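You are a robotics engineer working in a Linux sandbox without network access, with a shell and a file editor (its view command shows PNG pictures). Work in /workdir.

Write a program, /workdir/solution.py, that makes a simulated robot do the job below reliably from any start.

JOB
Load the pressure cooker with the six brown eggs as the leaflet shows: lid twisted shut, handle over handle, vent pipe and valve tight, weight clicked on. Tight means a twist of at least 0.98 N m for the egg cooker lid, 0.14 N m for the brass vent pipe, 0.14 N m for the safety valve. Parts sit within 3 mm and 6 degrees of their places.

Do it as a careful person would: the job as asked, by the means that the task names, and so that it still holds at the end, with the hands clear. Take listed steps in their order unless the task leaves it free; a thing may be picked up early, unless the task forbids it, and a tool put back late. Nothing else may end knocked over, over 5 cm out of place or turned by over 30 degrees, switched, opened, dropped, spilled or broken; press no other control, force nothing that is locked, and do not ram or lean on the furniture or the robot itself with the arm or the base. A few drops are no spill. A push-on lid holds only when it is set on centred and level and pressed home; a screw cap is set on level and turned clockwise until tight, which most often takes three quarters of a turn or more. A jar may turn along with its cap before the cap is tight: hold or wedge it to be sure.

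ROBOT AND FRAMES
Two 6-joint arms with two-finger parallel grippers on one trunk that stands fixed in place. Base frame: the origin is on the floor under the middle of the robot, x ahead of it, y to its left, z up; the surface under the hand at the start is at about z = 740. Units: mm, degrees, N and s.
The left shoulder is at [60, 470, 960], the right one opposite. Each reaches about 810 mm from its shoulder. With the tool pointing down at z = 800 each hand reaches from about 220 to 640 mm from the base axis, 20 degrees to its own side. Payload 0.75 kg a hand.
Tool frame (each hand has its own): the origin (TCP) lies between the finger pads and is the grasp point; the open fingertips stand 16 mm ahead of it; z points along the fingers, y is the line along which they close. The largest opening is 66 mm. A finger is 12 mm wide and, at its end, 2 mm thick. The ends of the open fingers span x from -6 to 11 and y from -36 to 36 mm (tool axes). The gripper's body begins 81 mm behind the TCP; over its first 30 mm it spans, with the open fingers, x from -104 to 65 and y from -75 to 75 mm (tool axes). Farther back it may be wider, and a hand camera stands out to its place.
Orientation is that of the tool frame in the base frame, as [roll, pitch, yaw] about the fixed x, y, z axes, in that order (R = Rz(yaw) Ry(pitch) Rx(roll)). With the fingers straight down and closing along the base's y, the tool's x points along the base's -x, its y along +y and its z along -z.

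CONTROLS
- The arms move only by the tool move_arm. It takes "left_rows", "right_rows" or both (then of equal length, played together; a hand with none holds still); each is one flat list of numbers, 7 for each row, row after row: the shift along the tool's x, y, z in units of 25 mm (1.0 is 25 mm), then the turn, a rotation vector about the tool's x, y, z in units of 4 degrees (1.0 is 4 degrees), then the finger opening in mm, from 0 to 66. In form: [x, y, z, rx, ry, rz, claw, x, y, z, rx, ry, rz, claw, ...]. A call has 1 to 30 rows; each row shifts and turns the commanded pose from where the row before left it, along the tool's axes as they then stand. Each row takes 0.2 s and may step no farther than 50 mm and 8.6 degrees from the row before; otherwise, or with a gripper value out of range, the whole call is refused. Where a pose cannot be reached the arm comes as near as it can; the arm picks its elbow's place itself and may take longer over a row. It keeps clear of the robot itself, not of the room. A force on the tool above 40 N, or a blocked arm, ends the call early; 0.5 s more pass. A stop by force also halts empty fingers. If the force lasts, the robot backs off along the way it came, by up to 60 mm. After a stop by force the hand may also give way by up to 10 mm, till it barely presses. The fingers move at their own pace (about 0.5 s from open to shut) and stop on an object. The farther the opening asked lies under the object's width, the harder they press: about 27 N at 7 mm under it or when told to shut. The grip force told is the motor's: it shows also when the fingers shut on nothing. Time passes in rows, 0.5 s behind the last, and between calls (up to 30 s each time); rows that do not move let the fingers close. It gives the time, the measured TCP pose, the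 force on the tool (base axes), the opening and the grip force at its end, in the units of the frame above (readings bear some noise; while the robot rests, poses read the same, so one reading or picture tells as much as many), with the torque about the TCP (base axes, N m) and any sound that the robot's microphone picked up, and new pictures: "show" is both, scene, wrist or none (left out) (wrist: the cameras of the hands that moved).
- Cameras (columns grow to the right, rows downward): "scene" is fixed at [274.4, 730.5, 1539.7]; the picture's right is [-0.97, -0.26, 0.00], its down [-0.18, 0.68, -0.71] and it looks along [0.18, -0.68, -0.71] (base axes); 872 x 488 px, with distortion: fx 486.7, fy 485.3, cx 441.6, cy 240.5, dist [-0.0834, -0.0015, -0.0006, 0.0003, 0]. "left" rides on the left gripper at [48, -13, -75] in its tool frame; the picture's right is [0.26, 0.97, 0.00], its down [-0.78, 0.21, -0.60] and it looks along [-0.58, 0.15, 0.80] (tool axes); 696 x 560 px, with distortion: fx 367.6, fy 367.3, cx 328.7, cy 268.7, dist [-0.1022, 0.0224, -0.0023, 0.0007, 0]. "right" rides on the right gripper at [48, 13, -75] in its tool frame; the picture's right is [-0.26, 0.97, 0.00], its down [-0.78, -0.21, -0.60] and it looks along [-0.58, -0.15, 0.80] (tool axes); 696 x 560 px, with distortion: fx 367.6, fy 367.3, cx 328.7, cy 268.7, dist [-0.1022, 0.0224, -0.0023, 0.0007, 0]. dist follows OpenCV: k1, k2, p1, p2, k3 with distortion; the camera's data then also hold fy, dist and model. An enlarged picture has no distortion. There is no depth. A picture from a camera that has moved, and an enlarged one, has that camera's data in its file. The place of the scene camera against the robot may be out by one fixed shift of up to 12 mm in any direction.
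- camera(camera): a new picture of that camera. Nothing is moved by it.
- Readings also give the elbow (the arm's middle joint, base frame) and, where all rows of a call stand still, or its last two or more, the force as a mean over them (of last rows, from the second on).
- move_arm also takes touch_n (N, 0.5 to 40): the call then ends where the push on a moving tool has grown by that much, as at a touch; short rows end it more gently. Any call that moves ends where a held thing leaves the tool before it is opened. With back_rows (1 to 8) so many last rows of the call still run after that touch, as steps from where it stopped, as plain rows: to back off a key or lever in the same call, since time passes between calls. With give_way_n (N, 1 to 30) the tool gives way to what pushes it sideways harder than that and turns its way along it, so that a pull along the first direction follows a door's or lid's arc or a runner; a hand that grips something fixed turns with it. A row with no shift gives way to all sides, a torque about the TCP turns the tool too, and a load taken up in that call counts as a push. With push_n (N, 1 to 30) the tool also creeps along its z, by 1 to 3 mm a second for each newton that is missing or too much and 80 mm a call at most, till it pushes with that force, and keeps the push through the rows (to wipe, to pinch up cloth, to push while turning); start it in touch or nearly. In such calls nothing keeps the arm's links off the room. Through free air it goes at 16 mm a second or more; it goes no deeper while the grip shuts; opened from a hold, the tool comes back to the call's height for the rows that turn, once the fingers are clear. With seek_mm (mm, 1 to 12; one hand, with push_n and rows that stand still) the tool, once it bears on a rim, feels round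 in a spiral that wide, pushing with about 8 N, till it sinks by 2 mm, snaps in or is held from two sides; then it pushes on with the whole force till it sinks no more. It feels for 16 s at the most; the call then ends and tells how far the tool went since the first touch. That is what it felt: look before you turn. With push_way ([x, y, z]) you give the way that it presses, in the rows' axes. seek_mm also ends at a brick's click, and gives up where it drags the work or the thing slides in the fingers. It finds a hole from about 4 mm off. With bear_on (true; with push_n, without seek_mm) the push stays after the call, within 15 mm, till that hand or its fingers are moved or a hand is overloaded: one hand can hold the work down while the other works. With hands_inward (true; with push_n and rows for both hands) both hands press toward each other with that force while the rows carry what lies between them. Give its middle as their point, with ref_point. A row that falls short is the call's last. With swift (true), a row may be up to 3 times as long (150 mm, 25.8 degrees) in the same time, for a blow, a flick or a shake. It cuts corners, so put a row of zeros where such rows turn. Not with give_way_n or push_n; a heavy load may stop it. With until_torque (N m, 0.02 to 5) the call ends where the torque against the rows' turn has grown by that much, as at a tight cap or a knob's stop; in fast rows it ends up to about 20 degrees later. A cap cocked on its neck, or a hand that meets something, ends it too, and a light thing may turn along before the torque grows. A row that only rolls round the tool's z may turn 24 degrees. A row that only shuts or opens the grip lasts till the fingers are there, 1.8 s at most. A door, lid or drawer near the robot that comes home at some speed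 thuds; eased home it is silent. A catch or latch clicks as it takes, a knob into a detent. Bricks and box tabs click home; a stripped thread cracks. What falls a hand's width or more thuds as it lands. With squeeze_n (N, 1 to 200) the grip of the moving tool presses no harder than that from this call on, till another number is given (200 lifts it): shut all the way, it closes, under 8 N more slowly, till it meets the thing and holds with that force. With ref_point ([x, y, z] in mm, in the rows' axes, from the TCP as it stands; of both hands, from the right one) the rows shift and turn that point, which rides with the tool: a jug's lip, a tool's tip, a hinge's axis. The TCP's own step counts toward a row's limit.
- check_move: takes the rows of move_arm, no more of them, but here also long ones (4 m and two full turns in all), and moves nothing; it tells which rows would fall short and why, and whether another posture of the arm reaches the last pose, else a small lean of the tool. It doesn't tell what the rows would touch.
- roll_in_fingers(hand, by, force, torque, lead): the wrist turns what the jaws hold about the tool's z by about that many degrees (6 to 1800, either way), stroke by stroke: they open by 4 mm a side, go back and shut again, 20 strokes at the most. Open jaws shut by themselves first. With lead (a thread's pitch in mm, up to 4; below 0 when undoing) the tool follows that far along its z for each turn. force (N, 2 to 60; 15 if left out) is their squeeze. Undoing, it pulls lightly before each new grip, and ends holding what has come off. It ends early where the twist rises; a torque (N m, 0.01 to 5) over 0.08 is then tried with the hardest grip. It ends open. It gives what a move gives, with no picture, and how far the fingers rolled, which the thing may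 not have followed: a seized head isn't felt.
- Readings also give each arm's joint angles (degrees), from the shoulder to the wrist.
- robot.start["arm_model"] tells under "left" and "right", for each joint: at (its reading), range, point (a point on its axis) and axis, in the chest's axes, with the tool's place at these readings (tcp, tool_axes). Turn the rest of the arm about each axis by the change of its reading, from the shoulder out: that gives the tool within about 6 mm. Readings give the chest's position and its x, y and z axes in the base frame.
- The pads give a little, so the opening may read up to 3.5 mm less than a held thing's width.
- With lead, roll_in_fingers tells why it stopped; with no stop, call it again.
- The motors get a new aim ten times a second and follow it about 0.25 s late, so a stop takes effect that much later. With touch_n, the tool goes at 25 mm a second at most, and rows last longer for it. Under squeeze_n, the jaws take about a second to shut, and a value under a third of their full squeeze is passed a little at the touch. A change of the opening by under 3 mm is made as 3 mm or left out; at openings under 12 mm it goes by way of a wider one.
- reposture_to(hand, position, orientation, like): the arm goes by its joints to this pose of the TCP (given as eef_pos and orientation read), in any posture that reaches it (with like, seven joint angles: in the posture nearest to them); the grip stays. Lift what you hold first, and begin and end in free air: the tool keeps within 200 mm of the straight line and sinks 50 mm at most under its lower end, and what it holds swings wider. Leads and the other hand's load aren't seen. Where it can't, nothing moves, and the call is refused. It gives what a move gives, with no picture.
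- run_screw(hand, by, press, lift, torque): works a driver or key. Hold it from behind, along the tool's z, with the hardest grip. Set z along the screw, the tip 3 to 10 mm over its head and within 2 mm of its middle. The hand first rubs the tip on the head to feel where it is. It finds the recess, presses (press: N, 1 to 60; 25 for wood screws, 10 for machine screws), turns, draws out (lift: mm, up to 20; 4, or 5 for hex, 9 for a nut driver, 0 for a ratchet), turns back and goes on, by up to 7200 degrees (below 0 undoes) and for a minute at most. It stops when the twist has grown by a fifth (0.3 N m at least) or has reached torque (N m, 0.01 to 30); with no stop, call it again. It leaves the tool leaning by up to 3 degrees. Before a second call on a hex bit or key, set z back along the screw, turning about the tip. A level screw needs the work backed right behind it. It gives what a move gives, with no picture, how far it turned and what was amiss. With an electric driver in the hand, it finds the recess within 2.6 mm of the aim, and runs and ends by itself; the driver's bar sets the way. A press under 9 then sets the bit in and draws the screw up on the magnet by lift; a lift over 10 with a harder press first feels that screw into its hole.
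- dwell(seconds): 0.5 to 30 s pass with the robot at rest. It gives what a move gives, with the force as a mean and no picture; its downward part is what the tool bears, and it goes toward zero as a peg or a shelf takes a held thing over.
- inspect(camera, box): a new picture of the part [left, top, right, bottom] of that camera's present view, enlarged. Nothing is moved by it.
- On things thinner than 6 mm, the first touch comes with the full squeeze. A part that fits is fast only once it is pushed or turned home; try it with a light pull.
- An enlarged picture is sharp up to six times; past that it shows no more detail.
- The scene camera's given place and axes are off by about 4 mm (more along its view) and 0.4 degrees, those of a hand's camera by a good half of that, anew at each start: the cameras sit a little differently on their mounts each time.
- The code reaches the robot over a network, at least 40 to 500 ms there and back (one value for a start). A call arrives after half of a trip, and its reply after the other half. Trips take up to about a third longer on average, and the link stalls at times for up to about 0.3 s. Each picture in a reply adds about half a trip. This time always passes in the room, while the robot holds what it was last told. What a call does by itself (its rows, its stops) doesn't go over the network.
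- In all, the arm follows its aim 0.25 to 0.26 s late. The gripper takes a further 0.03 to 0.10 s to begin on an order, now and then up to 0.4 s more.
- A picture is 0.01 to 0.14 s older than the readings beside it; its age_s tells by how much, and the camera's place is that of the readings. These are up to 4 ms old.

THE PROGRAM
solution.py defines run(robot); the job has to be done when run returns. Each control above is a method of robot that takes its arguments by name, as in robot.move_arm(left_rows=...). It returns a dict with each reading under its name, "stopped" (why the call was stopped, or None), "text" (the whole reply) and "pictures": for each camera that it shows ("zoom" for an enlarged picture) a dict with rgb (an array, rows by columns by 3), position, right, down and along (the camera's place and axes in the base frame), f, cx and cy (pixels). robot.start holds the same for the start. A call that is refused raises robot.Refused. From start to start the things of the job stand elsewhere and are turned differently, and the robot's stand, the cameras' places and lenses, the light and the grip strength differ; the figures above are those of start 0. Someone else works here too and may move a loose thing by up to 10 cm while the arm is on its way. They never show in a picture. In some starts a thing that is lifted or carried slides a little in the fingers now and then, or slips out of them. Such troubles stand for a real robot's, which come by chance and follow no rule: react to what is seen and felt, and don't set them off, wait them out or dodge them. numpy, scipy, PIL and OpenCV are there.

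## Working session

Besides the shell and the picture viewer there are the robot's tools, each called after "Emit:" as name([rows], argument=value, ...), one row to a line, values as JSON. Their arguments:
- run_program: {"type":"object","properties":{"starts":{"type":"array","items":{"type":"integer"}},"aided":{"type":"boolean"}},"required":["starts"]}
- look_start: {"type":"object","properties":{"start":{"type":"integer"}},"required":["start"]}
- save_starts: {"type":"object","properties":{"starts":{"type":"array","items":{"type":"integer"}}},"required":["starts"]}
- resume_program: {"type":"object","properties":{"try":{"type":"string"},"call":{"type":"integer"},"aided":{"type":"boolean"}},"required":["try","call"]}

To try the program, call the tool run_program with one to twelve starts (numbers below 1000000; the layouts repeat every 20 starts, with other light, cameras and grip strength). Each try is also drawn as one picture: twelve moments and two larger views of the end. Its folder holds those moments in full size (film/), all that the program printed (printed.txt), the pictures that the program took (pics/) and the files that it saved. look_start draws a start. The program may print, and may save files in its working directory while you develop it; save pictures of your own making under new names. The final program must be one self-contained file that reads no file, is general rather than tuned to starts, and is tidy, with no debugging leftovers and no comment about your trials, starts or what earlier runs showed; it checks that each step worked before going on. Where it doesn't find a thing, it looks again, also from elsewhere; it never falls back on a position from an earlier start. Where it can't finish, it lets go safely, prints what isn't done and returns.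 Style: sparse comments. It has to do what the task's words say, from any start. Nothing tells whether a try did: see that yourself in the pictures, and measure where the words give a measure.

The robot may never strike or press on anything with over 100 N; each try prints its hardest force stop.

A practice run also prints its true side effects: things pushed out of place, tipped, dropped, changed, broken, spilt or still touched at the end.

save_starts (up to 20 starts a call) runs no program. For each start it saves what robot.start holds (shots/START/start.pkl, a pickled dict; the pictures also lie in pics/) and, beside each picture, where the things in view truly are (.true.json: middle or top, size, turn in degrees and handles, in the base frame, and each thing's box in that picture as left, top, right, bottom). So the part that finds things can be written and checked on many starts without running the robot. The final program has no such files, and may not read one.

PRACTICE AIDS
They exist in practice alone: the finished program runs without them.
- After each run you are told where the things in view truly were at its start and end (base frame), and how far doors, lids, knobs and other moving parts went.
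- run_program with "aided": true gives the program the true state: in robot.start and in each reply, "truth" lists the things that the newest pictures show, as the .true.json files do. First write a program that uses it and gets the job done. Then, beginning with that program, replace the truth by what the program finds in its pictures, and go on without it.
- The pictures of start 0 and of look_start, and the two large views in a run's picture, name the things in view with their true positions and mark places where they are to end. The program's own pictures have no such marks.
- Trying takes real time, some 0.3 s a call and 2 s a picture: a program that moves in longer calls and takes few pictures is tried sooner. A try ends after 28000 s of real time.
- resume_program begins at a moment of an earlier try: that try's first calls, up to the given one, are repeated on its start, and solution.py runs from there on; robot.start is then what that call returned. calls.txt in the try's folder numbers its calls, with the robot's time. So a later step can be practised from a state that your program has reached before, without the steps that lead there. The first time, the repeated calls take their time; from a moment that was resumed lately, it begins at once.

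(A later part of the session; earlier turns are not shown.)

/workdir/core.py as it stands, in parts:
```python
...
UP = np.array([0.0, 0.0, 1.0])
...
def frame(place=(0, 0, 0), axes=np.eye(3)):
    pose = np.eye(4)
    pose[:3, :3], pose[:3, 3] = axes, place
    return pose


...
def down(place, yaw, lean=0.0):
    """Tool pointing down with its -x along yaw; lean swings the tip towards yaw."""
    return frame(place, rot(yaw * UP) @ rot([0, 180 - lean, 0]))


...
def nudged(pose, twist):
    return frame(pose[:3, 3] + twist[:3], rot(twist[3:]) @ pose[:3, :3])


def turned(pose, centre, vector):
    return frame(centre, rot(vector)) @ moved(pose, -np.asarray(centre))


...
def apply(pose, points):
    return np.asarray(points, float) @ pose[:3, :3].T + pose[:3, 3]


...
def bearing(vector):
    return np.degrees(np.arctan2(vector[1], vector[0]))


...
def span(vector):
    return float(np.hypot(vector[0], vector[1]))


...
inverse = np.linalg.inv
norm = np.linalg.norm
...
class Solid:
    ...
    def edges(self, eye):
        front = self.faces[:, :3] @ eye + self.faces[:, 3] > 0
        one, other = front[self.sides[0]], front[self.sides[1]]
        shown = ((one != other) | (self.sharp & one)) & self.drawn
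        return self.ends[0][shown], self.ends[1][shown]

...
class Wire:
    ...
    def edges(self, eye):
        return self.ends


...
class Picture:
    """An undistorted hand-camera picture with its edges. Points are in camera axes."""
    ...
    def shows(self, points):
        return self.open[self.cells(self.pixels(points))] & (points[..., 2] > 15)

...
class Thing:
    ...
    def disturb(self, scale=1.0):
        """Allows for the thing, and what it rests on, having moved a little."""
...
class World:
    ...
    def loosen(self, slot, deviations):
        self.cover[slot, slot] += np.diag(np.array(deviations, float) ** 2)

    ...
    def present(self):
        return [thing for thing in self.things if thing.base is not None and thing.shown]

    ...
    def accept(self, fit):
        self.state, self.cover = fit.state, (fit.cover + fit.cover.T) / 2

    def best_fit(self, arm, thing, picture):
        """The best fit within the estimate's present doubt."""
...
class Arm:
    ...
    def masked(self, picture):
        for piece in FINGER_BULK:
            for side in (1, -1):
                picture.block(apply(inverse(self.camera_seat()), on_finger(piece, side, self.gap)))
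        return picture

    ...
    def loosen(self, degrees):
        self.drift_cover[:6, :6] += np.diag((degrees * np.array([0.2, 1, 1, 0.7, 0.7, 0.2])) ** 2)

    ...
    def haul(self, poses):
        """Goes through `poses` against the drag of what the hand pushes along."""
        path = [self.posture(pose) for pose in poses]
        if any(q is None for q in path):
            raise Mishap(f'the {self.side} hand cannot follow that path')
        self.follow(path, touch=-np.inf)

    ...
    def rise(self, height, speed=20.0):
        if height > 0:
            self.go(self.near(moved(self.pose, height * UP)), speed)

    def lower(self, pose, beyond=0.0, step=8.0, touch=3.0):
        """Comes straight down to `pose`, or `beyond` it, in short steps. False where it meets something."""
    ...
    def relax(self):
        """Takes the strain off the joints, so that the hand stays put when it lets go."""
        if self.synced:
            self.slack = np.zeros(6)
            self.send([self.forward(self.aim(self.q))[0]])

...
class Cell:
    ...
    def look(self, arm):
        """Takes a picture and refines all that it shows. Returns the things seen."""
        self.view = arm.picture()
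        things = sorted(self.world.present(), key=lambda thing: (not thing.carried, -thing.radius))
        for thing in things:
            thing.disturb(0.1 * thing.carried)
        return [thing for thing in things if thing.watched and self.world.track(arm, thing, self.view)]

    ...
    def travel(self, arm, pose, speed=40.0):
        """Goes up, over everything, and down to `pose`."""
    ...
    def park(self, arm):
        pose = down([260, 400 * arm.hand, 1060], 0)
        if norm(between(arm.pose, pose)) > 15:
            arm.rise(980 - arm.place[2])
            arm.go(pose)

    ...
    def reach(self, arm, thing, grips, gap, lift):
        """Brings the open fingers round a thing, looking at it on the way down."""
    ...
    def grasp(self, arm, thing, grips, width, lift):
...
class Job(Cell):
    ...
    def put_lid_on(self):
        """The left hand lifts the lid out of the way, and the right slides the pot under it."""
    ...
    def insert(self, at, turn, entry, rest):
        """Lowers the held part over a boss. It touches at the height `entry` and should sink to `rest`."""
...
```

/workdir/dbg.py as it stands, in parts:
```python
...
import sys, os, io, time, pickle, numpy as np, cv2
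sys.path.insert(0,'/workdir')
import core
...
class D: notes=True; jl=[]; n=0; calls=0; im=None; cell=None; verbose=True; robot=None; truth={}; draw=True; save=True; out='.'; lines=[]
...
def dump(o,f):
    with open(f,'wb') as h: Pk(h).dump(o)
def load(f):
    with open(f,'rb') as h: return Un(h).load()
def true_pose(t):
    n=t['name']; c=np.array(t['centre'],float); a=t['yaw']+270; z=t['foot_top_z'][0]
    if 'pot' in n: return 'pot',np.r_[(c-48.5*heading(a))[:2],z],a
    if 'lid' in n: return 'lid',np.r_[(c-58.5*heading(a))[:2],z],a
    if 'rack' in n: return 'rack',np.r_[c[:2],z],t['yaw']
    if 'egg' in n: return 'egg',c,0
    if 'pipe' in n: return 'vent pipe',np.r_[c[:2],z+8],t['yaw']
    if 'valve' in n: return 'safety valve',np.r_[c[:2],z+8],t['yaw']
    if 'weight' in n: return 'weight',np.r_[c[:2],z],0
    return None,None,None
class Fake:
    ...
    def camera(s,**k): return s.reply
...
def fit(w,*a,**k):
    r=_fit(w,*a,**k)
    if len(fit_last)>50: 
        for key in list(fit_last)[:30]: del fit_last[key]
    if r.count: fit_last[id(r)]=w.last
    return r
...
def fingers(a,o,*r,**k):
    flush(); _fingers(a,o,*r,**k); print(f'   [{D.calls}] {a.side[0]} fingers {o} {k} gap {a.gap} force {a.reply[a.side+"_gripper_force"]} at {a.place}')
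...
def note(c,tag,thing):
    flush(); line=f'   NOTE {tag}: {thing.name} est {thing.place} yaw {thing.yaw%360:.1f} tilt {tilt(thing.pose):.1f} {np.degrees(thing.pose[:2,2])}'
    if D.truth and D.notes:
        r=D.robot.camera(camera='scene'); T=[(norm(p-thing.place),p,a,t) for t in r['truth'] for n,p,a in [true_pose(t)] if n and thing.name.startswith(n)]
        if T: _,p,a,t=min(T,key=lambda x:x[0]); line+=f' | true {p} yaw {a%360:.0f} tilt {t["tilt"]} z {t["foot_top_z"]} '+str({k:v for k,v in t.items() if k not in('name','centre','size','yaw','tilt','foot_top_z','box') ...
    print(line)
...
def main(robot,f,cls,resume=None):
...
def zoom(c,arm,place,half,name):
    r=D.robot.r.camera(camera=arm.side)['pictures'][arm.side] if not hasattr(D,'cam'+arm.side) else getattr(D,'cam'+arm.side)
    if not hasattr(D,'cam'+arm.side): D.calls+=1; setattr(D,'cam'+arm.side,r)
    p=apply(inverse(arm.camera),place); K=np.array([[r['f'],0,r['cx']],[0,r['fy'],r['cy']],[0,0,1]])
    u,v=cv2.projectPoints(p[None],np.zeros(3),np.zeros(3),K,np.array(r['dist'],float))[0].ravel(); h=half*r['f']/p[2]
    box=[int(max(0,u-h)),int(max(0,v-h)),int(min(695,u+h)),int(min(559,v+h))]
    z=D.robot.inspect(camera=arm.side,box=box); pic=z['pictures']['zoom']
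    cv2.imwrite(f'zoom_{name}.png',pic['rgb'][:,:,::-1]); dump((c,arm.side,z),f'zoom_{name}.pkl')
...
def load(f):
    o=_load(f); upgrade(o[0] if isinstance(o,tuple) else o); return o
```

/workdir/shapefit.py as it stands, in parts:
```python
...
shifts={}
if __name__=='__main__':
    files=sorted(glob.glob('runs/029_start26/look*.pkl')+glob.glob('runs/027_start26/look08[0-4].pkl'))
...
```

```bash
cd /workdir; cat > lidx.py <<'E'
from dbg import *
def T(tag,arm):
    r=D.robot.camera(camera='scene'); t={true_pose(t)[0]:t for t in r['truth']}
    l,p=t['lid'],t.get('pot')
    print('STEP',tag,'lid',l['centre'],l['yaw'],l['tilt'],l['foot_top_z'],'pot',p and (p['centre'],p['yaw'],p['tilt'],p['foot_top_z']),'lag',arm.lag[:3],'F',arm.force,'left F',D.cell.left.force,D.cell.left.moment.round(2).tolist())
def trial(c,tag):
    arm, lid, pot = c.right, c.lid, c.pot
    ears = [down([-117, 0, 79], 0, lean) @ frame([-3, 0, -13]) for lean in (25, 35)]
    c.grasp(c.left, pot, ears, 59, 45)
    c.reach(arm, lid, [down([c.LEVER, 0, 36], 180, lean) for lean in (0, 12, 24)], 44, 45)
    start, centre = arm.pose, pot.place
    at=[0]
    def to(a):
        n=int(abs(a-at[0])/1.33)+1
        arm.haul([turned(start, centre, -x * UP) for x in np.linspace(at[0], a, n+1)[1:]]); at[0]=a
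        T(f'{tag} {a}',arm)
    T('ready',arm)
    to(32); ok=span(arm.lag)>8
    to(-3); to(0)
    arm.relax(); arm.fingers(66); c.left.fingers(66,2); c.left.rise(70); arm.rise(60)
    lid.disturb(); c.look(c.left); c.look(arm); c.note('back',lid)
    return ok
def press(c,force):
    arm,lid=c.left,c.lid
    def hand(h):
        top=apply(lid.pose,[-25,0,30+h]); return down(top,bearing(top-arm.shoulder))@frame([-3,0,-17.5])
    c.travel(arm,hand(40)); arm.fingers(0,3); arm.lower(hand(4)); arm.lower(hand(0),6,3)
    arm.press(force); T(f'pressed {force}',arm); arm.rise(70); arm.fingers(66)
E
cat > solution.py <<'E'
import sys; sys.path.insert(0,'/workdir')
from lidx import *
def job(c):
    for f in (6,20):
        press(c,f)
        if trial(c,f'press{f}'): break
    for k in range(3):
        c.attempt=5; c.put_lid_on(); trial(c,f'reset{k}')
def run(robot): main(robot,job,Job,'/workdir/runs/036_start33/ck_09.pkl')
E
```

```text
(no output)
```

Emit:
resume_program(try="036_start33", call=448, aided=true)

```text
start 33: the program ran to its end; ended at 740 s after 112 calls; force stops 0; side effects: none; picture: runs/039_start33/film.png
truly, at the start (base frame, mm): egg rack middle [570.0, -275.0, 797.0], turned -90.0 degrees; brown egg middle [433.0, -270.0, 785.0], turned -90.0 degrees; brown egg middle [433.0, -335.0, 785.0], turned -90.0 degrees; brown egg middle [433.0, -400.0, 785.0], turned -90.0 degrees; brown egg middle [371.0, -270.0, 785.0], turned -90.0 degrees; brown egg middle [371.0, -335.0, 785.0], turned -90.0 degrees; brown egg middle [371.0, -400.0, 785.0], turned -90.0 degrees; egg cooker lid middle [502.0, 236.0, 779.0], turned -55.0 degrees; brass vent pipe middle [380.0, 370.0, 777.0], turned -90.0 degrees; safety valve middle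 [380.0, 305.0, 768.0], turned -90.0 degrees; whistle weight middle [380.0, 240.0, 770.0], turned -90.0 degrees; egg cooker pot middle [508.0, -51.0, 802.0], turned -50.0 degrees; cooker parts board middle [500.0, -20.0, 754.0], turned -90.0 degrees
truly, at the end (base frame, mm): egg cooker lid middle [447.0, 11.0, 870.0], turned 16.0 degrees; brass vent pipe middle [380.0, 370.0, 777.0], turned -90.0 degrees; egg cooker pot middle [422.0, 19.0, 802.0], turned -11.0 degrees; cooker parts board middle [500.0, -20.0, 754.0], turned -90.0 degrees; cooker leaflet middle [846.0, -130.0, 873.0], turned -92.0 degrees
)
    ~~~~~~~~~~^^^^^^^^^^^^^^^^^^^^^^^^^^^^^^^^^^^^^^^^^^^^^^
  File "/workdir/core.py", line 1188, in reach
    self.travel(arm, arm.near(hand(85)))
    ~~~~~~~~~~~^^^^^^^^^^^^^^^^^^^^^^^^^
  File "/workdir/core.py", line 1124, in travel
    arm.go(pose, speed)
    ~~~~~~^^^^^^^^^^^^^
  File "/workdir/core.py", line 914, in go
    return self.follow(path, **options)
           ~~~~~~~~~~~^^^^^^^^^^^^^^^^^
  File "/workdir/dbg.py", line 98, in follow
    try: return _follow(a,path,touch,**k)
                ~~~~~~~^^^^^^^^^^^^^^^^^^
  File "/workdir/core.py", line 883, in follow
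    raise Mishap(f'the {self.side} arm was stopped on its way')
core.Mishap: the left arm was stopped on its way

calls 560 looks 91 cpu 6 wall 350
```

```bash
cd /workdir; grep -E "STEP|move_arm|NOTE" runs/039_start33/log.txt | cut -c1-330; tail -32 runs/039_start33/log.txt | head -16 | cut -c1-250
```

```text
STEP pressed 6 lid [446.0, 11.0, 869.0] 16.0 0 [842.0, 896.0] pot ([421.0, 19.0, 802.0], -10.0, 0, [752.0, 852.0]) lag [ 0.7  0.3 -2.8] F [-5.4  5.6  8.6] left F [-5.4  5.6  8.6] [0.05, 0.18, -0.02]
STEP ready lid [446.0, 10.0, 870.0] 16.0 0 [842.0, 897.0] pot ([422.0, 19.0, 802.0], -11.0, 0, [752.0, 852.0]) lag [0.3 0.5 0.3] F [2.2 1.9 2.9] left F [-0.6 -0.3  4.6] [-0.08, -0.05, -0.14]
STEP press6 32 lid [417.0, 10.0, 870.0] -13.0 0 [843.0, 897.0] pot ([422.0, 19.0, 802.0], -11.0, 0, [752.0, 852.0]) lag [-0.2  2.  -1.2] F [ 7.3  7.8 -1.2] left F [-0.6  0.2  3.9] [-0.13, -0.02, -0.15]
STEP press6 -3 lid [447.0, 11.0, 870.0] 16.0 0 [842.0, 897.0] pot ([422.0, 19.0, 802.0], -11.0, 0, [752.0, 852.0]) lag [ 2.9 -1.7 -0. ] F [-11.8 -10.   -1.5] left F [-1.2  0.9  3.8] [-0.04, -0.06, -0.08]
STEP press6 0 lid [447.0, 11.0, 870.0] 16.0 0 [842.0, 897.0] pot ([422.0, 19.0, 802.0], -11.0, 0, [752.0, 852.0]) lag [ 1.  -0.1 -0.6] F [12.8 10.7 -0.5] left F [-0.9  0.1  4.8] [-0.06, -0.06, -0.1]
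   NOTE back: lid est [428.5  66.8 842.4] yaw 286.0 tilt 0.1 [0.  0.1] | true [430.9  67.2 842. ] yaw 286 tilt 0 z [842.0, 897.0] 
STEP pressed 20 lid [447.0, 10.0, 869.0] 16.0 0 [842.0, 896.0] pot ([422.0, 19.0, 802.0], -11.0, 0, [752.0, 852.0]) lag [-0.2 -0.1 -3. ] F [-2.8  1.6 21.3] left F [-2.8  1.6 21.3] [0.49, 0.44, 0.07]
STEP ready lid [447.0, 10.0, 870.0] 16.0 0 [843.0, 897.0] pot ([422.0, 19.0, 802.0], -11.0, 0, [752.0, 852.0]) lag [-0.5 -1.  -0.1] F [3.  3.4 1.9] left F [ 0.9 -0.8  4.2] [0.02, 0.3, -0.23]
STEP press20 32 lid [417.0, 10.0, 870.0] -13.0 0 [843.0, 897.0] pot ([422.0, 19.0, 802.0], -11.0, 0, [752.0, 852.0]) lag [-1.3  3.2 -0.3] F [ 8.4  7.6 -1.4] left F [0.3 0.  4.4] [-0.04, 0.3, -0.23]
STEP press20 -3 lid [447.0, 10.0, 870.0] 16.0 0 [842.0, 897.0] pot ([422.0, 19.0, 802.0], -11.0, 0, [752.0, 852.0]) lag [ 2.1 -0.8 -1. ] F [-12.4  -9.2  -0.5] left F [0.3 0.  4.5] [0.0, 0.25, -0.15]
STEP press20 0 lid [447.0, 11.0, 870.0] 16.0 0 [842.0, 897.0] pot ([422.0, 19.0, 802.0], -11.0, 0, [752.0, 852.0]) lag [-0.6  2.8 -0. ] F [12.9 10.6 -1. ] left F [-0.5 -0.6  4.6] [-0.01, 0.2, -0.13]
   NOTE back: lid est [428.7  65.7 842.5] yaw 286.4 tilt 0.2 [0.1 0.2] | true [430.9  67.2 842. ] yaw 286 tilt 0 z [842.0, 897.0] 
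   [560] move_arm {} | None | left hand out of reach, approached as far as the arm can: row 5 (row 5: the arm would meet the other arm; short by 15.0 mm and 3.0 degrees)
STEP press20 0 lid [447.0, 11.0, 870.0] 16.0 0 [842.0, 897.0] pot ([422.0, 19.0, 802.0], -11.0, 0, [752.0, 852.0]) lag [-0.6  2.8 -0. ] F [12.9 10.6 -1. ] left F [-0.5 -0.6  4.6] [-0.01, 0.2, -0.13]
   [552] r fingers 66 {} gap 65.8 force 0.0 at [467.4 -78.1 874.6]
   [553] l fingers 66 {} gap 66.0 force 0.0 at [447.6 186.2 842.5]
   [554] l n5 at [448.7 186.5 915. ] lag [-1.4 -0.2 -2.6 -0.1  0.3 -0. ] F [ 0.3  0.  -4.4] M [-0.1, -0.04, -0.04] gap 66.0
   [555] r n4 at [467.2 -77.7 936.4] lag [ 0.3 -0.4 -1.4 -0.2  0.  -0. ] F [-10.6 -10.4  -3.6] M [-0.03, -0.03, -0.03] gap 65.8
  look 90 [556] left at [448.9 186.5 915.6]
     lid 0.61/1/236 [426.7  66.8 842.5] 286.7; pot 0.74/5/86 [427.3  68.8 752.1] 259.8
  look 91 [557] right at [467.2 -77.7 936.4]
     lid 0.83/3/247 [426.1  67.8 842.5] 286.5; pot 0.85/2/61 [429.4  67.1 752.1] 259.6
   NOTE back: lid est [428.7  65.7 842.5] yaw 286.4 tilt 0.2 [0.1 0.2] | true [430.9  67.2 842. ] yaw 286 tilt 0 z [842.0, 897.0] 
   [559] l n1 at [449.4 187.1 932.1] lag [-1.1 -0.2 -0.  -0.1 -0.1 -0.4] F [-0.6 -0.5 -4.3] M [-0.09, -0.05, -0.03] gap 66.0
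   [560] move_arm {} | None | left hand out of reach, approached as far as the arm can: row 5 (row 5: the arm would meet the other arm; short by 15.0 mm and 3.0 degrees)
   [560] l n6 at [440.5  41.1 966.1] lag [-1.1 -0.2 -0.  -0.1 -0.1 -0.4] F [-9.7  9.6 -2.8] M [-0.07, -0.01, -0.06] gap 66.0
)
    ~~~~~~~~~~^^^^^^^^^^^^^^^^^^^^^^^^^^^^^^^^^^^^^^^^^^^^^^
  File "/workdir/core.py", line 1188, in reach
```

```bash
cd /workdir/runs; for d in 036_start33 036_start31 036_start32 036_start35 034_start30; do echo == $d; awk '/NOTE close: lid/,/NOTE released: pot/' $d/log.txt | grep -v "^  look\|^     " | tail -n +2 | cut -c1-190 | tail -12; done
```

```text
== 036_start33
   [435] l n1 at [444.9   4.2 909.7] lag [-1.3  1.2 -0.9  0.4  0.3 -0. ] F [ 1.3 -0.9 -1.6] M [0.0, -0.05, -0.07] gap 27.6
   [436] l n1 at [444.3   5.2 909.1] lag [-0.8  0.1 -0.2  0.   0.1 -0.1] F [ 6.6 -4.9 -1.7] M [-0.14, -0.05, -0.1] gap 27.6
   [437] l n2 at [444.5   5.2 907.3] lag [-1.   0.1 -2.4  0.1  0.1 -0.1] F [ 5.7 -7.4 -1.8] M [-0.04, -0.01, 0.08] gap 27.6 supp -1.2
   [438] l n2 at [442.9   6.4 895.4] lag [ 0.6 -1.1  5.6 -0.2  0.1 -0. ] F [ 6.4 -4.2 -1.7] M [-0.24, 0.14, -0.08] gap 27.6 supp -1.0
   [439] l n1 at [442.6   6.3 896.2] lag [ 0.9 -0.9  0.8 -0.4 -0.2  0.1] F [-8.8 10.4 -4.4] M [-0.17, -0.15, 0.01] gap 27.6 supp -3.7
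   [440] l n1 at [442.8   6.  896.1] lag [ 0.7 -0.7 -3.2 -0.3 -0.1  0.1] F [-3.   4.7 -1.1] M [0.02, -0.11, -0.02] gap 27.6 supp -0.4
   [441] l n2 at [443.1   5.9 895.2] lag [ 0.3 -0.6 -6.3 -0.1 -0.1 -0.1] F [ 3.7 -4.4  8.9] M [0.52, 0.19, 0.05] gap 27.6 supp 9.6
   NOTE set down: lid est [424.5  68.7 842.5] yaw 285.6 tilt 0.2 [ 0.1 -0.1] | true [429.9  66.2 842. ] yaw 286 tilt 0 z [842.0, 897.0] 
   [443] l fingers 50 {} gap 49.7 force 0.1 at [443.6   3.5 893.1]
   [444] l n9 at [445.1   1.8 973.7] lag [ -1.5   1.7 -10.8   1.2   0.9  -0.3] F [-10.5  13.3  -3.2] M [-0.04, -0.08, -0.04] gap 49.7
   NOTE released [-0.9 -0.1 89.9] 26.0: lid est [424.4  69.  842. ] yaw 286.0 tilt 0.1 [-0.1  0.1] | true [429.9  67.2 842. ] yaw 286 tilt 0 z [842.0, 897.0] 
   NOTE released: pot est [424.6  68.2 752.1] yaw 260.0 tilt 0.1 [-0.1 -0. ] | true [429.4  66.8 752. ] yaw 260 tilt 0 z [752.0, 852.0] 
== 036_start31
   [377] l n2 at [442.4   5.2 908.2] lag [ 0.8 -0.1  0.1  0.2 -0.2 -0.1] F [-0.2 -0.6  0.1] M [0.03, -0.03, -0.1] gap 27.5
   [378] l n2 at [443.6   5.1 902.6] lag [-0.3  0.1  0.6 -0.   0.1 -0.1] F [ 1.4 -0.7 -0.8] M [-0.09, 0.1, 0.06] gap 27.5 supp -0.1
   [379] l n2 at [443.    5.1 898.4] lag [ 0.2  0.1 -0.1 -0.   0.2 -0.1] F [ 1.9 -0.9 -0.8] M [-0.07, 0.08, 0.08] gap 27.5 supp 0.0
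   [380] l n2 at [443.5   4.8 895.3] lag [-0.2  0.3 -2.1  0.1  0.3  0.1] F [ 6.6 -5.9  7.1] M [0.28, 0.28, 0.09] gap 27.5 supp 7.9
   NOTE set down: lid est [425.5  67.3 843. ] yaw 285.3 tilt 0.3 [-0.3  0.1] | true [431.9  71.9 842. ] yaw 287 tilt 0 z [842.0, 897.0] 
   [382] l fingers 50 {} gap 49.6 force 0.0 at [443.7   4.5 894.9]
   [383] l n9 at [443.8   4.  970.4] lag [-0.3  0.6 -5.4  0.8  0.6  0. ] F [-10.8  11.8  -3.1] M [-0.08, -0.05, -0.05] gap 49.6
   NOTE released [-0.3  0.6 90.8] 25.4: lid est [425.5  67.8 842.9] yaw 285.3 tilt 0.2 [-0.   0.2] | true [431.9  71.9 842. ] yaw 287 tilt 0 z [842.0, 897.0] 
   NOTE released: pot est [425.   67.7 752.1] yaw 259.9 tilt 0.1 [-0.1 -0.1] | true [431.6  71.9 752. ] yaw 261 tilt 0 z [752.0, 852.0] 
== 036_start32
   [377] l n2 at [451.2  17.4 906.4] lag [ 0.1 -0.2  1.6 -0.   0.1  0. ] F [ 2.5 -0.8  0. ] M [-0.08, 0.05, -0.12] gap 27.5
   [378] l n1 at [450.6  17.9 907.9] lag [ 0.6 -0.7  0.1 -0.2  0.   0.2] F [-9.4 10.8 -4.1] M [-0.12, -0.17, -0.07] gap 27.5
   [379] l n2 at [451.   16.7 901.9] lag [ 0.2  0.5  1.   0.1 -0.1 -0. ] F [-0.2  0.3 -1.7] M [-0.01, -0.04, -0.01] gap 27.5 supp -1.6
   [380] l n1 at [451.4  16.8 898.3] lag [-0.1  0.4 -0.4  0.1  0.1 -0. ] F [ 1.8 -1.8 -0.9] M [-0.07, 0.09, 0.14] gap 27.5 supp -0.8
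   [381] l n2 at [451.2  16.9 895.3] lag [ 0.   0.3 -2.3  0.2  0.1  0.4] F [-2.9  2.3 -0.7] M [0.12, -0.09, 0.09] gap 27.5 supp -0.3
   [382] l n2 at [451.9  16.7 893.6] lag [-0.8  0.5 -5.6  0.2  0.1  0.1] F [ 3.9 -3.   9.5] M [0.35, 0.23, -0.3] gap 27.5 supp 9.8
   NOTE set down: lid est [434.8  79.3 841.3] yaw 285.0 tilt 0.2 [-0.1  0.2] | true [434.9  78.5 842. ] yaw 285 tilt 0 z [842.0, 897.0] 
   [384] l fingers 50 {} gap 49.6 force 0.0 at [451.5  16.6 890.5]
   [385] l n9 at [452.4  15.9 966.3] lag [-0.9  0.7 -5.8  0.5  0.6 -0.2] F [-9.9  9.4 -3.5] M [0.01, -0.09, -0.11] gap 49.6
   NOTE released [-0.4  1.3 90.1] 24.9: lid est [435.2  79.9 842.1] yaw 284.5 tilt 0.3 [-0.3  0. ] | true [434.9  78.5 843. ] yaw 285 tilt 0 z [843.0, 897.0] 
   NOTE released: pot est [433.9  79.9 751.9] yaw 259.6 tilt 0.1 [-0.1 -0.1] | true [435.3  77.6 752. ] yaw 259 tilt 0 z [752.0, 852.0] 
== 036_start35
   [378] l n2 at [456.4  11.5 906.1] lag [ 0.8 -0.5  1.7  0.  -0.1 -0.1] F [ 13.2 -12.7  -2.9] M [-0.09, 0.08, 0.1] gap 27.5
   [379] l n1 at [456.3  11.1 907.5] lag [ 0.8 -0.2  0.3 -0.2 -0.2  0.3] F [-11.6  12.8  -5.1] M [-0.17, -0.11, -0.05] gap 27.5
   [380] l n2 at [457.   10.6 903.5] lag [ 0.1  0.4 -0.9  0.1  0.1  0.1] F [ 2.4 -1.   0.4] M [0.02, 0.0, -0.03] gap 27.5 supp 1.3
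   [381] l n2 at [457.5  10.3 898.3] lag [-0.3  0.7 -0.6  0.1  0.1  0.1] F [ 1.4 -2.   0.4] M [-0.04, 0.0, -0.01] gap 27.5 supp 1.3
   [382] l n2 at [457.2  10.6 894.8] lag [-0.   0.4 -2.   0.1  0.1  0.1] F [ 0.5 -0.9  3.8] M [-0.31, -0.05, -0.04] gap 27.7 supp 4.7
   NOTE set down: lid est [439.7  73.7 842.9] yaw 285.1 tilt 0.1 [-0.1  0.1] | true [436.9  79.2 842. ] yaw 286 tilt 0 z [842.0, 897.0] 
   [384] l fingers 50 {} gap 49.8 force 0.1 at [457.9  10.1 895.1]
   [385] l n9 at [457.8   9.2 967.3] lag [-0.   0.9 -2.2  0.3  0.1 -0.3] F [-10.8  11.2  -5. ] M [-0.1, -0.07, -0.07] gap 49.8
   NOTE released [-0.3  0.1 90.4] 25.2: lid est [439.5  74.2 842.5] yaw 284.9 tilt 0.2 [ 0.2 -0.1] | true [436.9  79.2 842. ] yaw 286 tilt 0 z [842.0, 897.0] 
   NOTE released: pot est [439.3  74.1 752. ] yaw 259.8 tilt 0.2 [ 0.1 -0.1] | true [436.6  78.9 752. ] yaw 261 tilt 0 z [752.0, 852.0] 
== 034_start30
   [498] l n3 at [452.8  23.6 910.5] lag [ 0.1  0.4 -1.1 -0.2  0.3 -0.2] F [-0.1 -0.7 -1.6] M [-0.06, -0.03, 0.07] gap 27.7
   [499] l n2 at [451.4  23.4 906. ] lag [ 1.4  0.6  0.2 -0.  -0.4  0. ] F [-0.5  1.  -1.4] M [-0.03, -0.01, 0.05] gap 27.7 supp -1.5
   [500] l n2 at [453.5  25.1 900.2] lag [-0.7 -1.   1.8 -0.1  0.1  0.1] F [ 1.9 -4.1 -0.9] M [-0.14, 0.09, 0.11] gap 27.7 supp -1.1
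   [501] l n1 at [453.5  24.8 899.1] lag [-0.7 -0.8 -1.3 -0.1  0.2  0. ] F [ 1.7 -1.7 -0.3] M [-0.05, 0.0, 0.0] gap 27.7 supp -0.5
   [502] l n2 at [453.3  24.8 895.4] lag [-0.4 -0.8 -1.8 -0.1  0.2 -0.1] F [ 1.9 -1.6  2.1] M [0.09, 0.4, -0.14] gap 27.7 supp 2.0
   [503] l n2 at [453.4  24.7 895.3] lag [-0.6 -0.6 -5.9  0.2  0.2  0.1] F [ 1.4 -1.   5.8] M [0.36, -0.26, 0.23] gap 27.7 supp 5.6
   NOTE set down: lid est [436.4  88.9 841.3] yaw 283.7 tilt 0.2 [-0.2  0.2] | true [432.9  85.5 842. ] yaw 285 tilt 0 z [842.0, 897.0] 
   [505] l fingers 50 {} gap 49.7 force 0.1 at [452.9  25.2 895.3]
   [506] l n9 at [453.1  25.6 970.2] lag [-0.2 -0.5 -4.9  0.5  0.5  0.1] F [-10.2  11.1  -4.2] M [-0.07, -0.04, -0.09] gap 49.7
   NOTE released [-0.1  0.7 90.2] 25.3: lid est [436.9  88.4 841.9] yaw 284.4 tilt 0.1 [0.1 0. ] | true [432.9  85.5 842. ] yaw 285 tilt 0 z [842.0, 897.0] 
   NOTE released: pot est [436.2  88.4 751.7] yaw 259.0 tilt 0.1 [-0.   0.1] | true [433.3  85.6 752. ] yaw 259 tilt 0 z [752.0, 852.0] 
```

```bash
cd /workdir; cat > solution.py <<'E'
import sys; sys.path.insert(0,'/workdir')
from lidx import *
def job(c):
    for k in range(4):
        c.park(c.right); c.attempt=5; c.put_lid_on(); trial(c,f'reset{k}')
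def run(robot): main(robot,job,Job,'/workdir/runs/036_start33/ck_09.pkl')
E
```

```text
(no output)
```

Emit:
resume_program(try="036_start33", call=448, aided=true)

```text
start 33: the program ran to its end; ended at 711 s after 99 calls; force stops 0; side effects: pc lid is still touched; picture: runs/040_start33/film.png
truly, at the start (base frame, mm): egg rack middle [570.0, -275.0, 797.0], turned -90.0 degrees; brown egg middle [433.0, -270.0, 785.0], turned -90.0 degrees; brown egg middle [433.0, -335.0, 785.0], turned -90.0 degrees; brown egg middle [433.0, -400.0, 785.0], turned -90.0 degrees; brown egg middle [371.0, -270.0, 785.0], turned -90.0 degrees; brown egg middle [371.0, -335.0, 785.0], turned -90.0 degrees; brown egg middle [371.0, -400.0, 785.0], turned -90.0 degrees; egg cooker lid middle [502.0, 236.0, 779.0], turned -55.0 degrees; brass vent pipe middle [380.0, 370.0, 777.0], turned -90.0 degrees; safety valve middle [380.0, 305.0, 768.0], turned -90.0 degrees; whistle weight middle [380.0, 240.0, 770.0], turned -90.0 degrees; egg cooker pot middle [508.0, -51.0, 802.0], turned -50.0 degrees; cooker parts board middle [500.0, -20.0, 754.0], turned -90.0 degrees
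truly, at the end (base frame, mm): egg cooker lid middle [443.0, 11.0, 901.0], turned 14.0 degrees; egg cooker pot middle [425.0, 4.0, 832.0], turned -8.0 degrees; cooker parts board middle [500.0, -20.0, 754.0], turned -90.0 degrees; cooker leaflet middle [846.0, -130.0, 873.0], turned -92.0 degrees
^^^^^^^^^^^^^^^^^^^^^^^^^^^^^^^^^^^^^^
  File "/workdir/core.py", line 1219, in pick
    arm.rise(lift, 12)
    ~~~~~~~~^^^^^^^^^^
  File "/workdir/core.py", line 933, in rise
    self.go(self.near(moved(self.pose, height * UP)), speed)
    ~~~~~~~^^^^^^^^^^^^^^^^^^^^^^^^^^^^^^^^^^^^^^^^^^^^^^^^^
  File "/workdir/core.py", line 914, in go
    return self.follow(path, **options)
           ~~~~~~~~~~~^^^^^^^^^^^^^^^^^
  File "/workdir/dbg.py", line 98, in follow
    try: return _follow(a,path,touch,**k)
                ~~~~~~~^^^^^^^^^^^^^^^^^^
  File "/workdir/core.py", line 888, in follow
    raise Mishap(f'the {self.side} arm has met something')
core.Mishap: the left arm has met something

calls 547 looks 96 cpu 9 wall 308
```

```bash
cd /workdir; grep -E "STEP|move_arm|NOTE| l n.*gap 27" runs/040_start33/log.txt | cut -c1-270
```

```text
   NOTE gripped: lid est [424.   68.8 842.1] yaw 286.1 tilt 0.2 [-0.1  0.1] | true [429.9  67.2 842. ] yaw 286 tilt 0 z [842.0, 897.0] 
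   [463] l n7 at [443.    5.3 954.7] lag [-0.9  0.8 -0.6  0.1  0.2 -0.1] F [-6.8  8.8 -5.3] M [-0.13, -0.04, -0.06] gap 27.6
   NOTE lifted: lid est [424.8  67.7 902.9] yaw 286.2 tilt 0.7 [-0.5  0.5] | true [431.9  65.2 902. ] yaw 286 tilt 0 z [902.0, 958.0] 
   [468] l n1 at [441.9   7.  957.2] lag [ 0.4 -1.   1.3 -0.3 -0.2 -0.1] F [-11.4  14.4  -5.4] M [-0.17, -0.1, 0.05] gap 27.6
   [469] l n4 at [442.8   5.4 927.8] lag [-0.5  0.6  5.8 -0.4 -0.3  0.2] F [ 11.1 -14.4  -1.4] M [-0.02, -0.02, 0.06] gap 27.6
   NOTE over: lid est [425.   68.5 876.6] yaw 285.1 tilt 0.3 [ 0.2 -0.3] | true [430.9  66.5 875. ] yaw 285 tilt 0 z [875.0, 932.0] 
   [473] l n2 at [441.3   6.6 918.3] lag [ 1.1 -0.6  3.4 -0.4 -0.5 -0. ] F [ 13.8 -14.7  -2.7] M [-0.04, -0.02, -0.04] gap 27.6 supp -1.6
   [474] l n1 at [441.5   7.1 915.3] lag [ 1.  -1.1  0.2 -0.   0.   0. ] F [ 12.4 -15.5  -3.4] M [-0.1, 0.07, 0.05] gap 27.6 supp -2.3
   NOTE close: lid est [423.6  69.7 863.8] yaw 285.4 tilt 0.1 [0.1 0.1] | true [428.9  67.2 864. ] yaw 286 tilt 0 z [864.0, 918.0] 
   [477] l n2 at [442.3   6.5 907.5] lag [ 0.1 -0.5 -0.2  0.3  0.2  0.1] F [ 1.6 -1.2 -1. ] M [-0.06, 0.03, 0.05] gap 27.6
   [478] l n2 at [442.3   6.9 902.5] lag [-0.  -0.9  1.  -0.2 -0.2  0.1] F [-9.9 13.2 -5.2] M [-0.19, -0.08, -0.05] gap 27.6 supp -4.1
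   [479] l n1 at [442.4   6.  898.9] lag [-0.1  0.1  0.6 -0.1  0.1 -0.1] F [ 1.4 -0.7 -0.4] M [-0.09, 0.03, -0.09] gap 27.6 supp 0.7
   [480] l n1 at [442.1   5.8 895.5] lag [ 0.2  0.2  0.  -0.2 -0.3  0. ] F [-0.5  1.7 -0.5] M [-0.11, -0.07, 0.04] gap 27.6 supp 0.4
   [481] l n2 at [441.7   5.6 894. ] lag [ 0.7  0.4 -2.6  0.  -0.   0. ] F [ 9.3 -9.2  0.7] M [0.1, 0.24, 0.11] gap 27.6 supp 1.6
   [482] l n2 at [441.8   5.5 893.8] lag [ 0.5  0.5 -6.4  0.2  0.   0.1] F [ 3.5 -2.9 10.5] M [0.4, 0.34, 0.14] gap 27.6 supp 11.3
   NOTE set down: lid est [424.   68.1 842.2] yaw 285.3 tilt 0.3 [-0.1  0.2] | true [428.9  66.2 842. ] yaw 286 tilt 0 z [842.0, 897.0] 
   NOTE released [ 0.5  0.1 90.3] 25.6: lid est [423.8  68.3 842.4] yaw 285.6 tilt 0.2 [-0.   0.2] | true [428.9  66.2 842. ] yaw 286 tilt 0 z [842.0, 897.0] 
   NOTE released: pot est [424.1  68.9 752. ] yaw 259.9 tilt 0.2 [-0.2 -0. ] | true [429.4  66.8 752. ] yaw 260 tilt 0 z [752.0, 852.0] 
STEP ready lid [445.0, 10.0, 870.0] 16.0 0 [842.0, 897.0] pot ([421.0, 19.0, 802.0], -10.0, 0, [752.0, 852.0]) lag [-0.2  0.5  0.1] F [-0.3  1.1  2.2] left F [ 1.8 -0.3  5. ] [0.12, 0.0, -0.04]
STEP reset0 32 lid [418.0, 8.0, 869.0] -8.0 0 [842.0, 896.0] pot ([416.0, 18.0, 802.0], -11.0, 0, [752.0, 852.0]) lag [-13.4   8.5  -0.2] F [13.4  7.4 -2.2] left F [0.  0.  3.9] [-0.09, 0.29, -0.61]
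STEP reset0 -3 lid [446.0, 9.0, 869.0] 13.0 0 [842.0, 896.0] pot ([426.0, 19.0, 802.0], -9.0, 0, [752.0, 852.0]) lag [ 6.6 -4.1  4.1] F [-13.6 -10.9  -0.9] left F [-1.2 -1.4  2.7] [-0.18, -0.53, 0.58]
STEP reset0 0 lid [446.0, 9.0, 869.0] 13.0 0 [842.0, 896.0] pot ([426.0, 19.0, 802.0], -9.0, 0, [752.0, 852.0]) lag [ 0.5 -0.2  3.3] F [11.5 10.6 -0.5] left F [ 0.1 -1.   4.5] [-0.03, -0.18, 0.46]
   NOTE back: lid est [430.2  63.9 842.8] yaw 283.5 tilt 0.3 [0.1 0.3] | true [432.8  67.  842. ] yaw 283 tilt 0 z [842.0, 896.0] 
   NOTE gripped: lid est [428.2  67.6 843.1] yaw 283.5 tilt 0.4 [-0.1  0.4] | true [432.8  67.  842. ] yaw 283 tilt 0 z [842.0, 896.0] 
   [547] l n7 at [439.   10.  924.2] lag [ 2.2 -4.7 20.6 -2.3 -1.3 -0.3] F [ 1.5 -3.5 -7.8] M [-0.17, -0.24, 0.02] gap 27.6
```

```bash
cd /workdir
cat t14.py; cat > t17.py <<'E'
"""constrained vs free fit shares over saved looks"""
import glob,sys
from dbg import *
D.draw=False; D.verbose=False
rng=np.random.default_rng(0)
def prep(f):
    c,side,r=load(f); arm=getattr(c,side); D.cell=c
    if 'zoom' in r['pictures']: return None
    return c,arm,arm.masked(Picture(r['pictures'][side]))
def free(w,arm,t,pic):
    cover=w.cover.copy(); state=w.state.copy()
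    w.loosen(t.slot,[6,6,6,2,2,3])
    best=w.best_fit(arm,t,pic)
    for k in range(8):
        base=nudged(t.base,best.state[t.slot]) if best.count else t.local
        g=nudged(base,rng.normal(size=6)*[2,2,3,1,1,1]); g=t.holder.pose@g if t.holder else g
        f=w.fit(arm,t,pic,g)
        if f.share>best.share: best=f
    w.cover=cover
    return best
if __name__=='__main__':
  out=[]
  for f in [f for a in sys.argv[2:] for f in sorted(glob.glob(f'runs/{a}/look*.pkl'))]:
    p=prep(f)
    if not p: continue
    c,arm,pic=p; w=c.world
    for t in sorted(w.present(),key=lambda t:(not t.carried,-t.radius)):
        if not t.watched: continue
        pose=inverse(arm.camera)@t.pose
        if not(pose[2,3]>0 and norm(pose[:3,3])<350+3*t.radius): continue
        pts,_,fr,_,_=w.edges(arm,t,pic)
        if (fr&pic.shows(apply(pose,pts))).sum()<24: continue
        a=w.best_fit(arm,t,pic)
        b=free(w,arm,t,pic) if t.radius>50 or t.name!='egg' else a
        out.append((f,arm.side,t.name,t.carried,norm(pose[:3,3]),a.count,a.share,a.surprise,b.share,b.surprise))
        if a.share>=.5 and a.surprise<30: w.accept(a)
  pickle.dump(out,open(sys.argv[1],'wb'))
E
(time python3 t17.py s1.pkl 036_start31 036_start33 036_start36) 2>&1 | tail -3 & python3 t17.py s2.pkl 036_start32 036_start35 036_start34 2>&1 | tail -3; wait
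```

```text
from dbg import *
D.draw=False
run=sys.argv[1]
for n in sys.argv[3:]:
    c,side,r=load(f'runs/{run}/look{int(n):03d}.pkl'); a=getattr(c,side); w=c.world; t=getattr(c,sys.argv[2])
    pic=a.masked(Picture(r['pictures'][side]))
    def show(tag,f):
        st=w.state; w.state=f.state if f.count else st; print(n,tag,f'{f.share:.2f} {f.surprise:.1f} {f.count} {f.whole:.2f}',t.place,round(t.yaw%360,1)); w.state=st
    show('normal',w.best_fit(a,t,pic))
    t.disturb()
    show('wide',w.best_fit(a,t,pic))
    for g in w.guesses(a,t,pic,t.pose,14,9,2): print('   guess',g[:3,3],bearing(g[:3,0])%360); show('   ->',w.fit(a,t,pic,g))
    show('true yaw',w.fit(a,t,pic,flat(t.place,226)))
    seen,match=w.last; pts,_,free,tell,_=w.edges(a,t,pic); sh=free&pic.shows(apply(inverse(a.camera)@t.pose,pts)); print('  telling',tell[sh].sum())
real	5m31.108s
user	5m28.706s
sys	0m0.677s
```

```bash
cd /workdir; python3 - <<'E'
import pickle,numpy as np
o=pickle.load(open('s1.pkl','rb'))+pickle.load(open('s2.pkl','rb'))
o=[r for r in o if not('start36' in r[0] and int(r[0][-7:-4])>20) and not ('start31' in r[0] and int(r[0][-7:-4])>87) and not ('start33' in r[0] and int(r[0][-7:-4])>97) and not('start35' in r[0] and int(r[0][-7:-4])>87)]
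for n in sorted({(r[2],r[3]) for r in o}):
    R=np.array([r[4:] for r in o if (r[2],r[3])==n and r[5]>=40])
    if len(R): print(n,len(R),'tight',np.percentile(R[:,2],[2,10,25,50,90]).round(2),'free',np.percentile(R[:,4],[2,10,25,50,90]).round(2),'surprise',np.percentile(R[:,3],[50,90,98]).round(1))
for r in o:
    if r[2] in('pot','lid','rack') and r[5]>=60 and (r[8]-r[6]>.2 or r[8]<.6): print(r[0][5:],r[1],r[2],r[3],*np.round(r[4:],2))
E
```

```text
('egg', False) 547 tight [0.63 0.77 0.84 0.88 0.94] free [0.63 0.77 0.84 0.88 0.94] surprise [0.3 1.3 2.6]
('egg', True) 80 tight [0.44 0.85 0.88 0.89 0.91] free [0.44 0.85 0.88 0.89 0.91] surprise [0.6 1.4 1.9]
('lid', False) 141 tight [0.42 0.59 0.69 0.78 0.88] free [0.53 0.65 0.72 0.81 0.88] surprise [ 1.5  5.6 14.7]
('lid', True) 24 tight [0.58 0.66 0.72 0.74 0.78] free [0.64 0.73 0.74 0.76 0.8 ] surprise [1.4 3.6 7.2]
('pot', False) 280 tight [0.26 0.53 0.65 0.77 0.91] free [0.58 0.65 0.74 0.81 0.92] surprise [1.2 4.  8.7]
('rack', False) 146 tight [0.62 0.83 0.88 0.92 0.96] free [0.7  0.85 0.9  0.93 0.96] surprise [0.7 3.  8.4]
('rack', True) 43 tight [0.2  0.47 0.79 0.87 0.93] free [0.4  0.77 0.85 0.88 0.94] surprise [ 0.8  9.  14.8]
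('safety valve', False) 54 tight [0.47 0.56 0.66 0.77 0.85] free [0.55 0.64 0.68 0.8  0.87] surprise [1.  2.4 5.2]
('safety valve', True) 4 tight [0.79 0.79 0.79 0.8  0.83] free [0.82 0.82 0.82 0.82 0.84] surprise [1.7 4.  4.6]
('stand', False) 19 tight [0.32 0.4  0.47 0.56 0.78] free [0.58 0.59 0.63 0.69 0.8 ] surprise [0.5 1.5 1.7]
('vent pipe', False) 33 tight [0.54 0.6  0.67 0.71 0.76] free [0.55 0.64 0.68 0.74 0.81] surprise [0.6 2.1 8. ]
('vent pipe', True) 16 tight [0.67 0.68 0.73 0.75 0.79] free [0.7  0.72 0.73 0.75 0.8 ] surprise [0.2 1.2 1.9]
('weight', False) 14 tight [0.39 0.72 0.74 0.78 0.81] free [0.73 0.76 0.77 0.8  0.84] surprise [ 1.1  3.8 14.7]
('weight', True) 5 tight [0.69 0.7  0.7  0.75 0.77] free [0.66 0.66 0.67 0.73 0.77] surprise [0.5 1.1 1.3]
036_start31/look023.pkl right pot False 252.94 170.0 0.41 4.04 0.89 0.26
036_start31/look024.pkl right pot False 250.59 137.0 0.42 2.27 0.81 2.16
036_start31/look028.pkl right pot False 328.24 166.0 0.59 2.41 0.56 0.12
036_start31/look029.pkl right pot False 303.63 131.0 0.55 0.4 0.56 0.02
036_start31/look030.pkl right pot False 303.8 106.0 0.53 0.15 0.47 0.03
036_start31/look035.pkl right pot False 359.2 71.0 0.44 0.33 0.82 9.42
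036_start31/look041.pkl right pot False 232.61 138.0 0.69 0.87 0.91 1.25
036_start31/look064.pkl right lid True 568.0 105.0 0.52 0.91 0.58 0.28
036_start31/look071.pkl left lid False 215.85 207.0 0.51 1.26 0.53 0.23
036_start31/look072.pkl right pot False 351.17 67.0 0.52 0.9 0.84 3.54
036_start31/look073.pkl right lid False 253.82 217.0 0.28 3.6 0.66 0.53
036_start33/look010.pkl right rack False 309.11 68.0 0.54 1.01 0.58 0.91
036_start33/look032.pkl right pot False 280.56 201.0 0.41 2.23 0.87 0.14
036_start33/look034.pkl right pot False 254.0 108.0 0.37 0.24 0.77 0.2
036_start33/look039.pkl right pot False 309.32 120.0 0.57 3.49 0.59 0.24
036_start33/look040.pkl right pot False 308.57 91.0 0.47 1.5 0.7 5.17
036_start33/look047.pkl right pot False 240.45 273.0 0.62 9.03 0.85 1.17
036_start33/look047.pkl right rack False 236.75 150.0 0.5 1.92 0.91 0.38
036_start33/look053.pkl right pot False 241.41 266.0 0.27 0.29 0.86 2.89
036_start33/look065.pkl right rack False 240.91 109.0 0.54 1.66 0.95 0.25
036_start33/look069.pkl right pot False 299.42 314.0 0.42 3.7 0.66 0.8
036_start33/look078.pkl right pot False 432.97 79.0 0.51 1.67 0.8 4.74
036_start33/look081.pkl left lid False 216.18 207.0 0.49 1.09 0.53 0.18
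036_start33/look082.pkl right pot False 345.08 62.0 0.5 0.91 0.84 0.95
036_start33/look083.pkl right lid False 248.3 219.0 0.14 0.83 0.8 2.36
036_start33/look095.pkl left lid False 145.47 130.0 0.58 0.54 0.58 0.04
036_start36/look006.pkl left pot False 468.97 147.0 0.5 3.96 0.51 5.49
036_start36/look007.pkl left pot False 482.65 218.0 0.44 6.93 0.56 1.61
036_start36/look015.pkl left rack True 576.33 103.0 0.21 4.26 0.91 7.12
036_start36/look015.pkl left lid False 391.26 114.0 0.62 3.27 0.88 1.0
036_start36/look015.pkl left pot False 477.4 218.0 0.22 3.36 0.58 3.6
036_start36/look016.pkl left rack True 461.75 135.0 0.16 2.81 0.87 5.94
036_start36/look018.pkl left rack True 288.71 227.0 0.37 11.99 0.87 3.58
036_start36/look018.pkl left pot False 391.64 151.0 0.64 7.07 0.87 3.11
036_start36/look019.pkl right rack True 156.96 193.0 0.39 13.41 0.39 1.02
036_start36/look020.pkl right rack True 157.19 196.0 0.42 15.78 0.4 1.2
036_start32/look023.pkl right pot False 211.17 84.0 0.58 2.33 0.59 0.21
036_start32/look029.pkl right pot False 306.92 136.0 0.35 3.14 0.64 0.35
036_start32/look038.pkl right pot False 208.41 293.0 0.57 1.96 0.77 0.1
036_start32/look041.pkl right pot False 214.85 81.0 0.56 3.25 0.88 2.1
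036_start32/look042.pkl right pot False 213.66 77.0 0.6 0.19 0.81 0.72
036_start32/look044.pkl right pot False 208.15 275.0 0.56 6.91 0.91 0.04
036_start32/look068.pkl right pot False 433.69 75.0 0.63 1.33 0.83 3.89
036_start32/look071.pkl left lid False 210.73 213.0 0.42 0.3 0.46 0.43
036_start32/look074.pkl left lid False 222.63 222.0 0.56 3.23 0.57 0.97
036_start32/look084.pkl left lid False 136.46 123.0 0.56 4.47 0.58 0.33
036_start32/look085.pkl left lid False 136.99 126.0 0.59 1.87 0.57 0.13
036_start32/look086.pkl left lid False 134.74 123.0 0.59 1.4 0.55 0.18
036_start32/look103.pkl left lid False 188.09 81.0 0.41 5.5 0.68 0.57
036_start35/look022.pkl right pot False 239.67 67.0 0.54 0.88 0.84 0.2
036_start35/look030.pkl right pot False 300.54 103.0 0.52 3.76 0.59 1.1
036_start35/look034.pkl right pot False 379.39 112.0 0.6 0.34 0.6 0.04
036_start35/look055.pkl right pot False 245.73 257.0 0.68 0.72 0.88 0.3
036_start35/look068.pkl right pot False 430.28 79.0 0.6 2.48 0.8 4.68
036_start35/look071.pkl left lid False 208.41 225.0 0.48 1.43 0.52 0.22
036_start35/look071.pkl left pot False 260.37 111.0 0.55 0.44 0.84 1.28
036_start35/look073.pkl right pot False 312.82 60.0 0.23 0.68 0.83 2.58
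036_start34/look030.pkl right pot False 302.9 104.0 0.55 1.22 0.59 0.57
036_start34/look034.pkl right pot False 379.72 112.0 0.59 0.88 0.6 0.16
```

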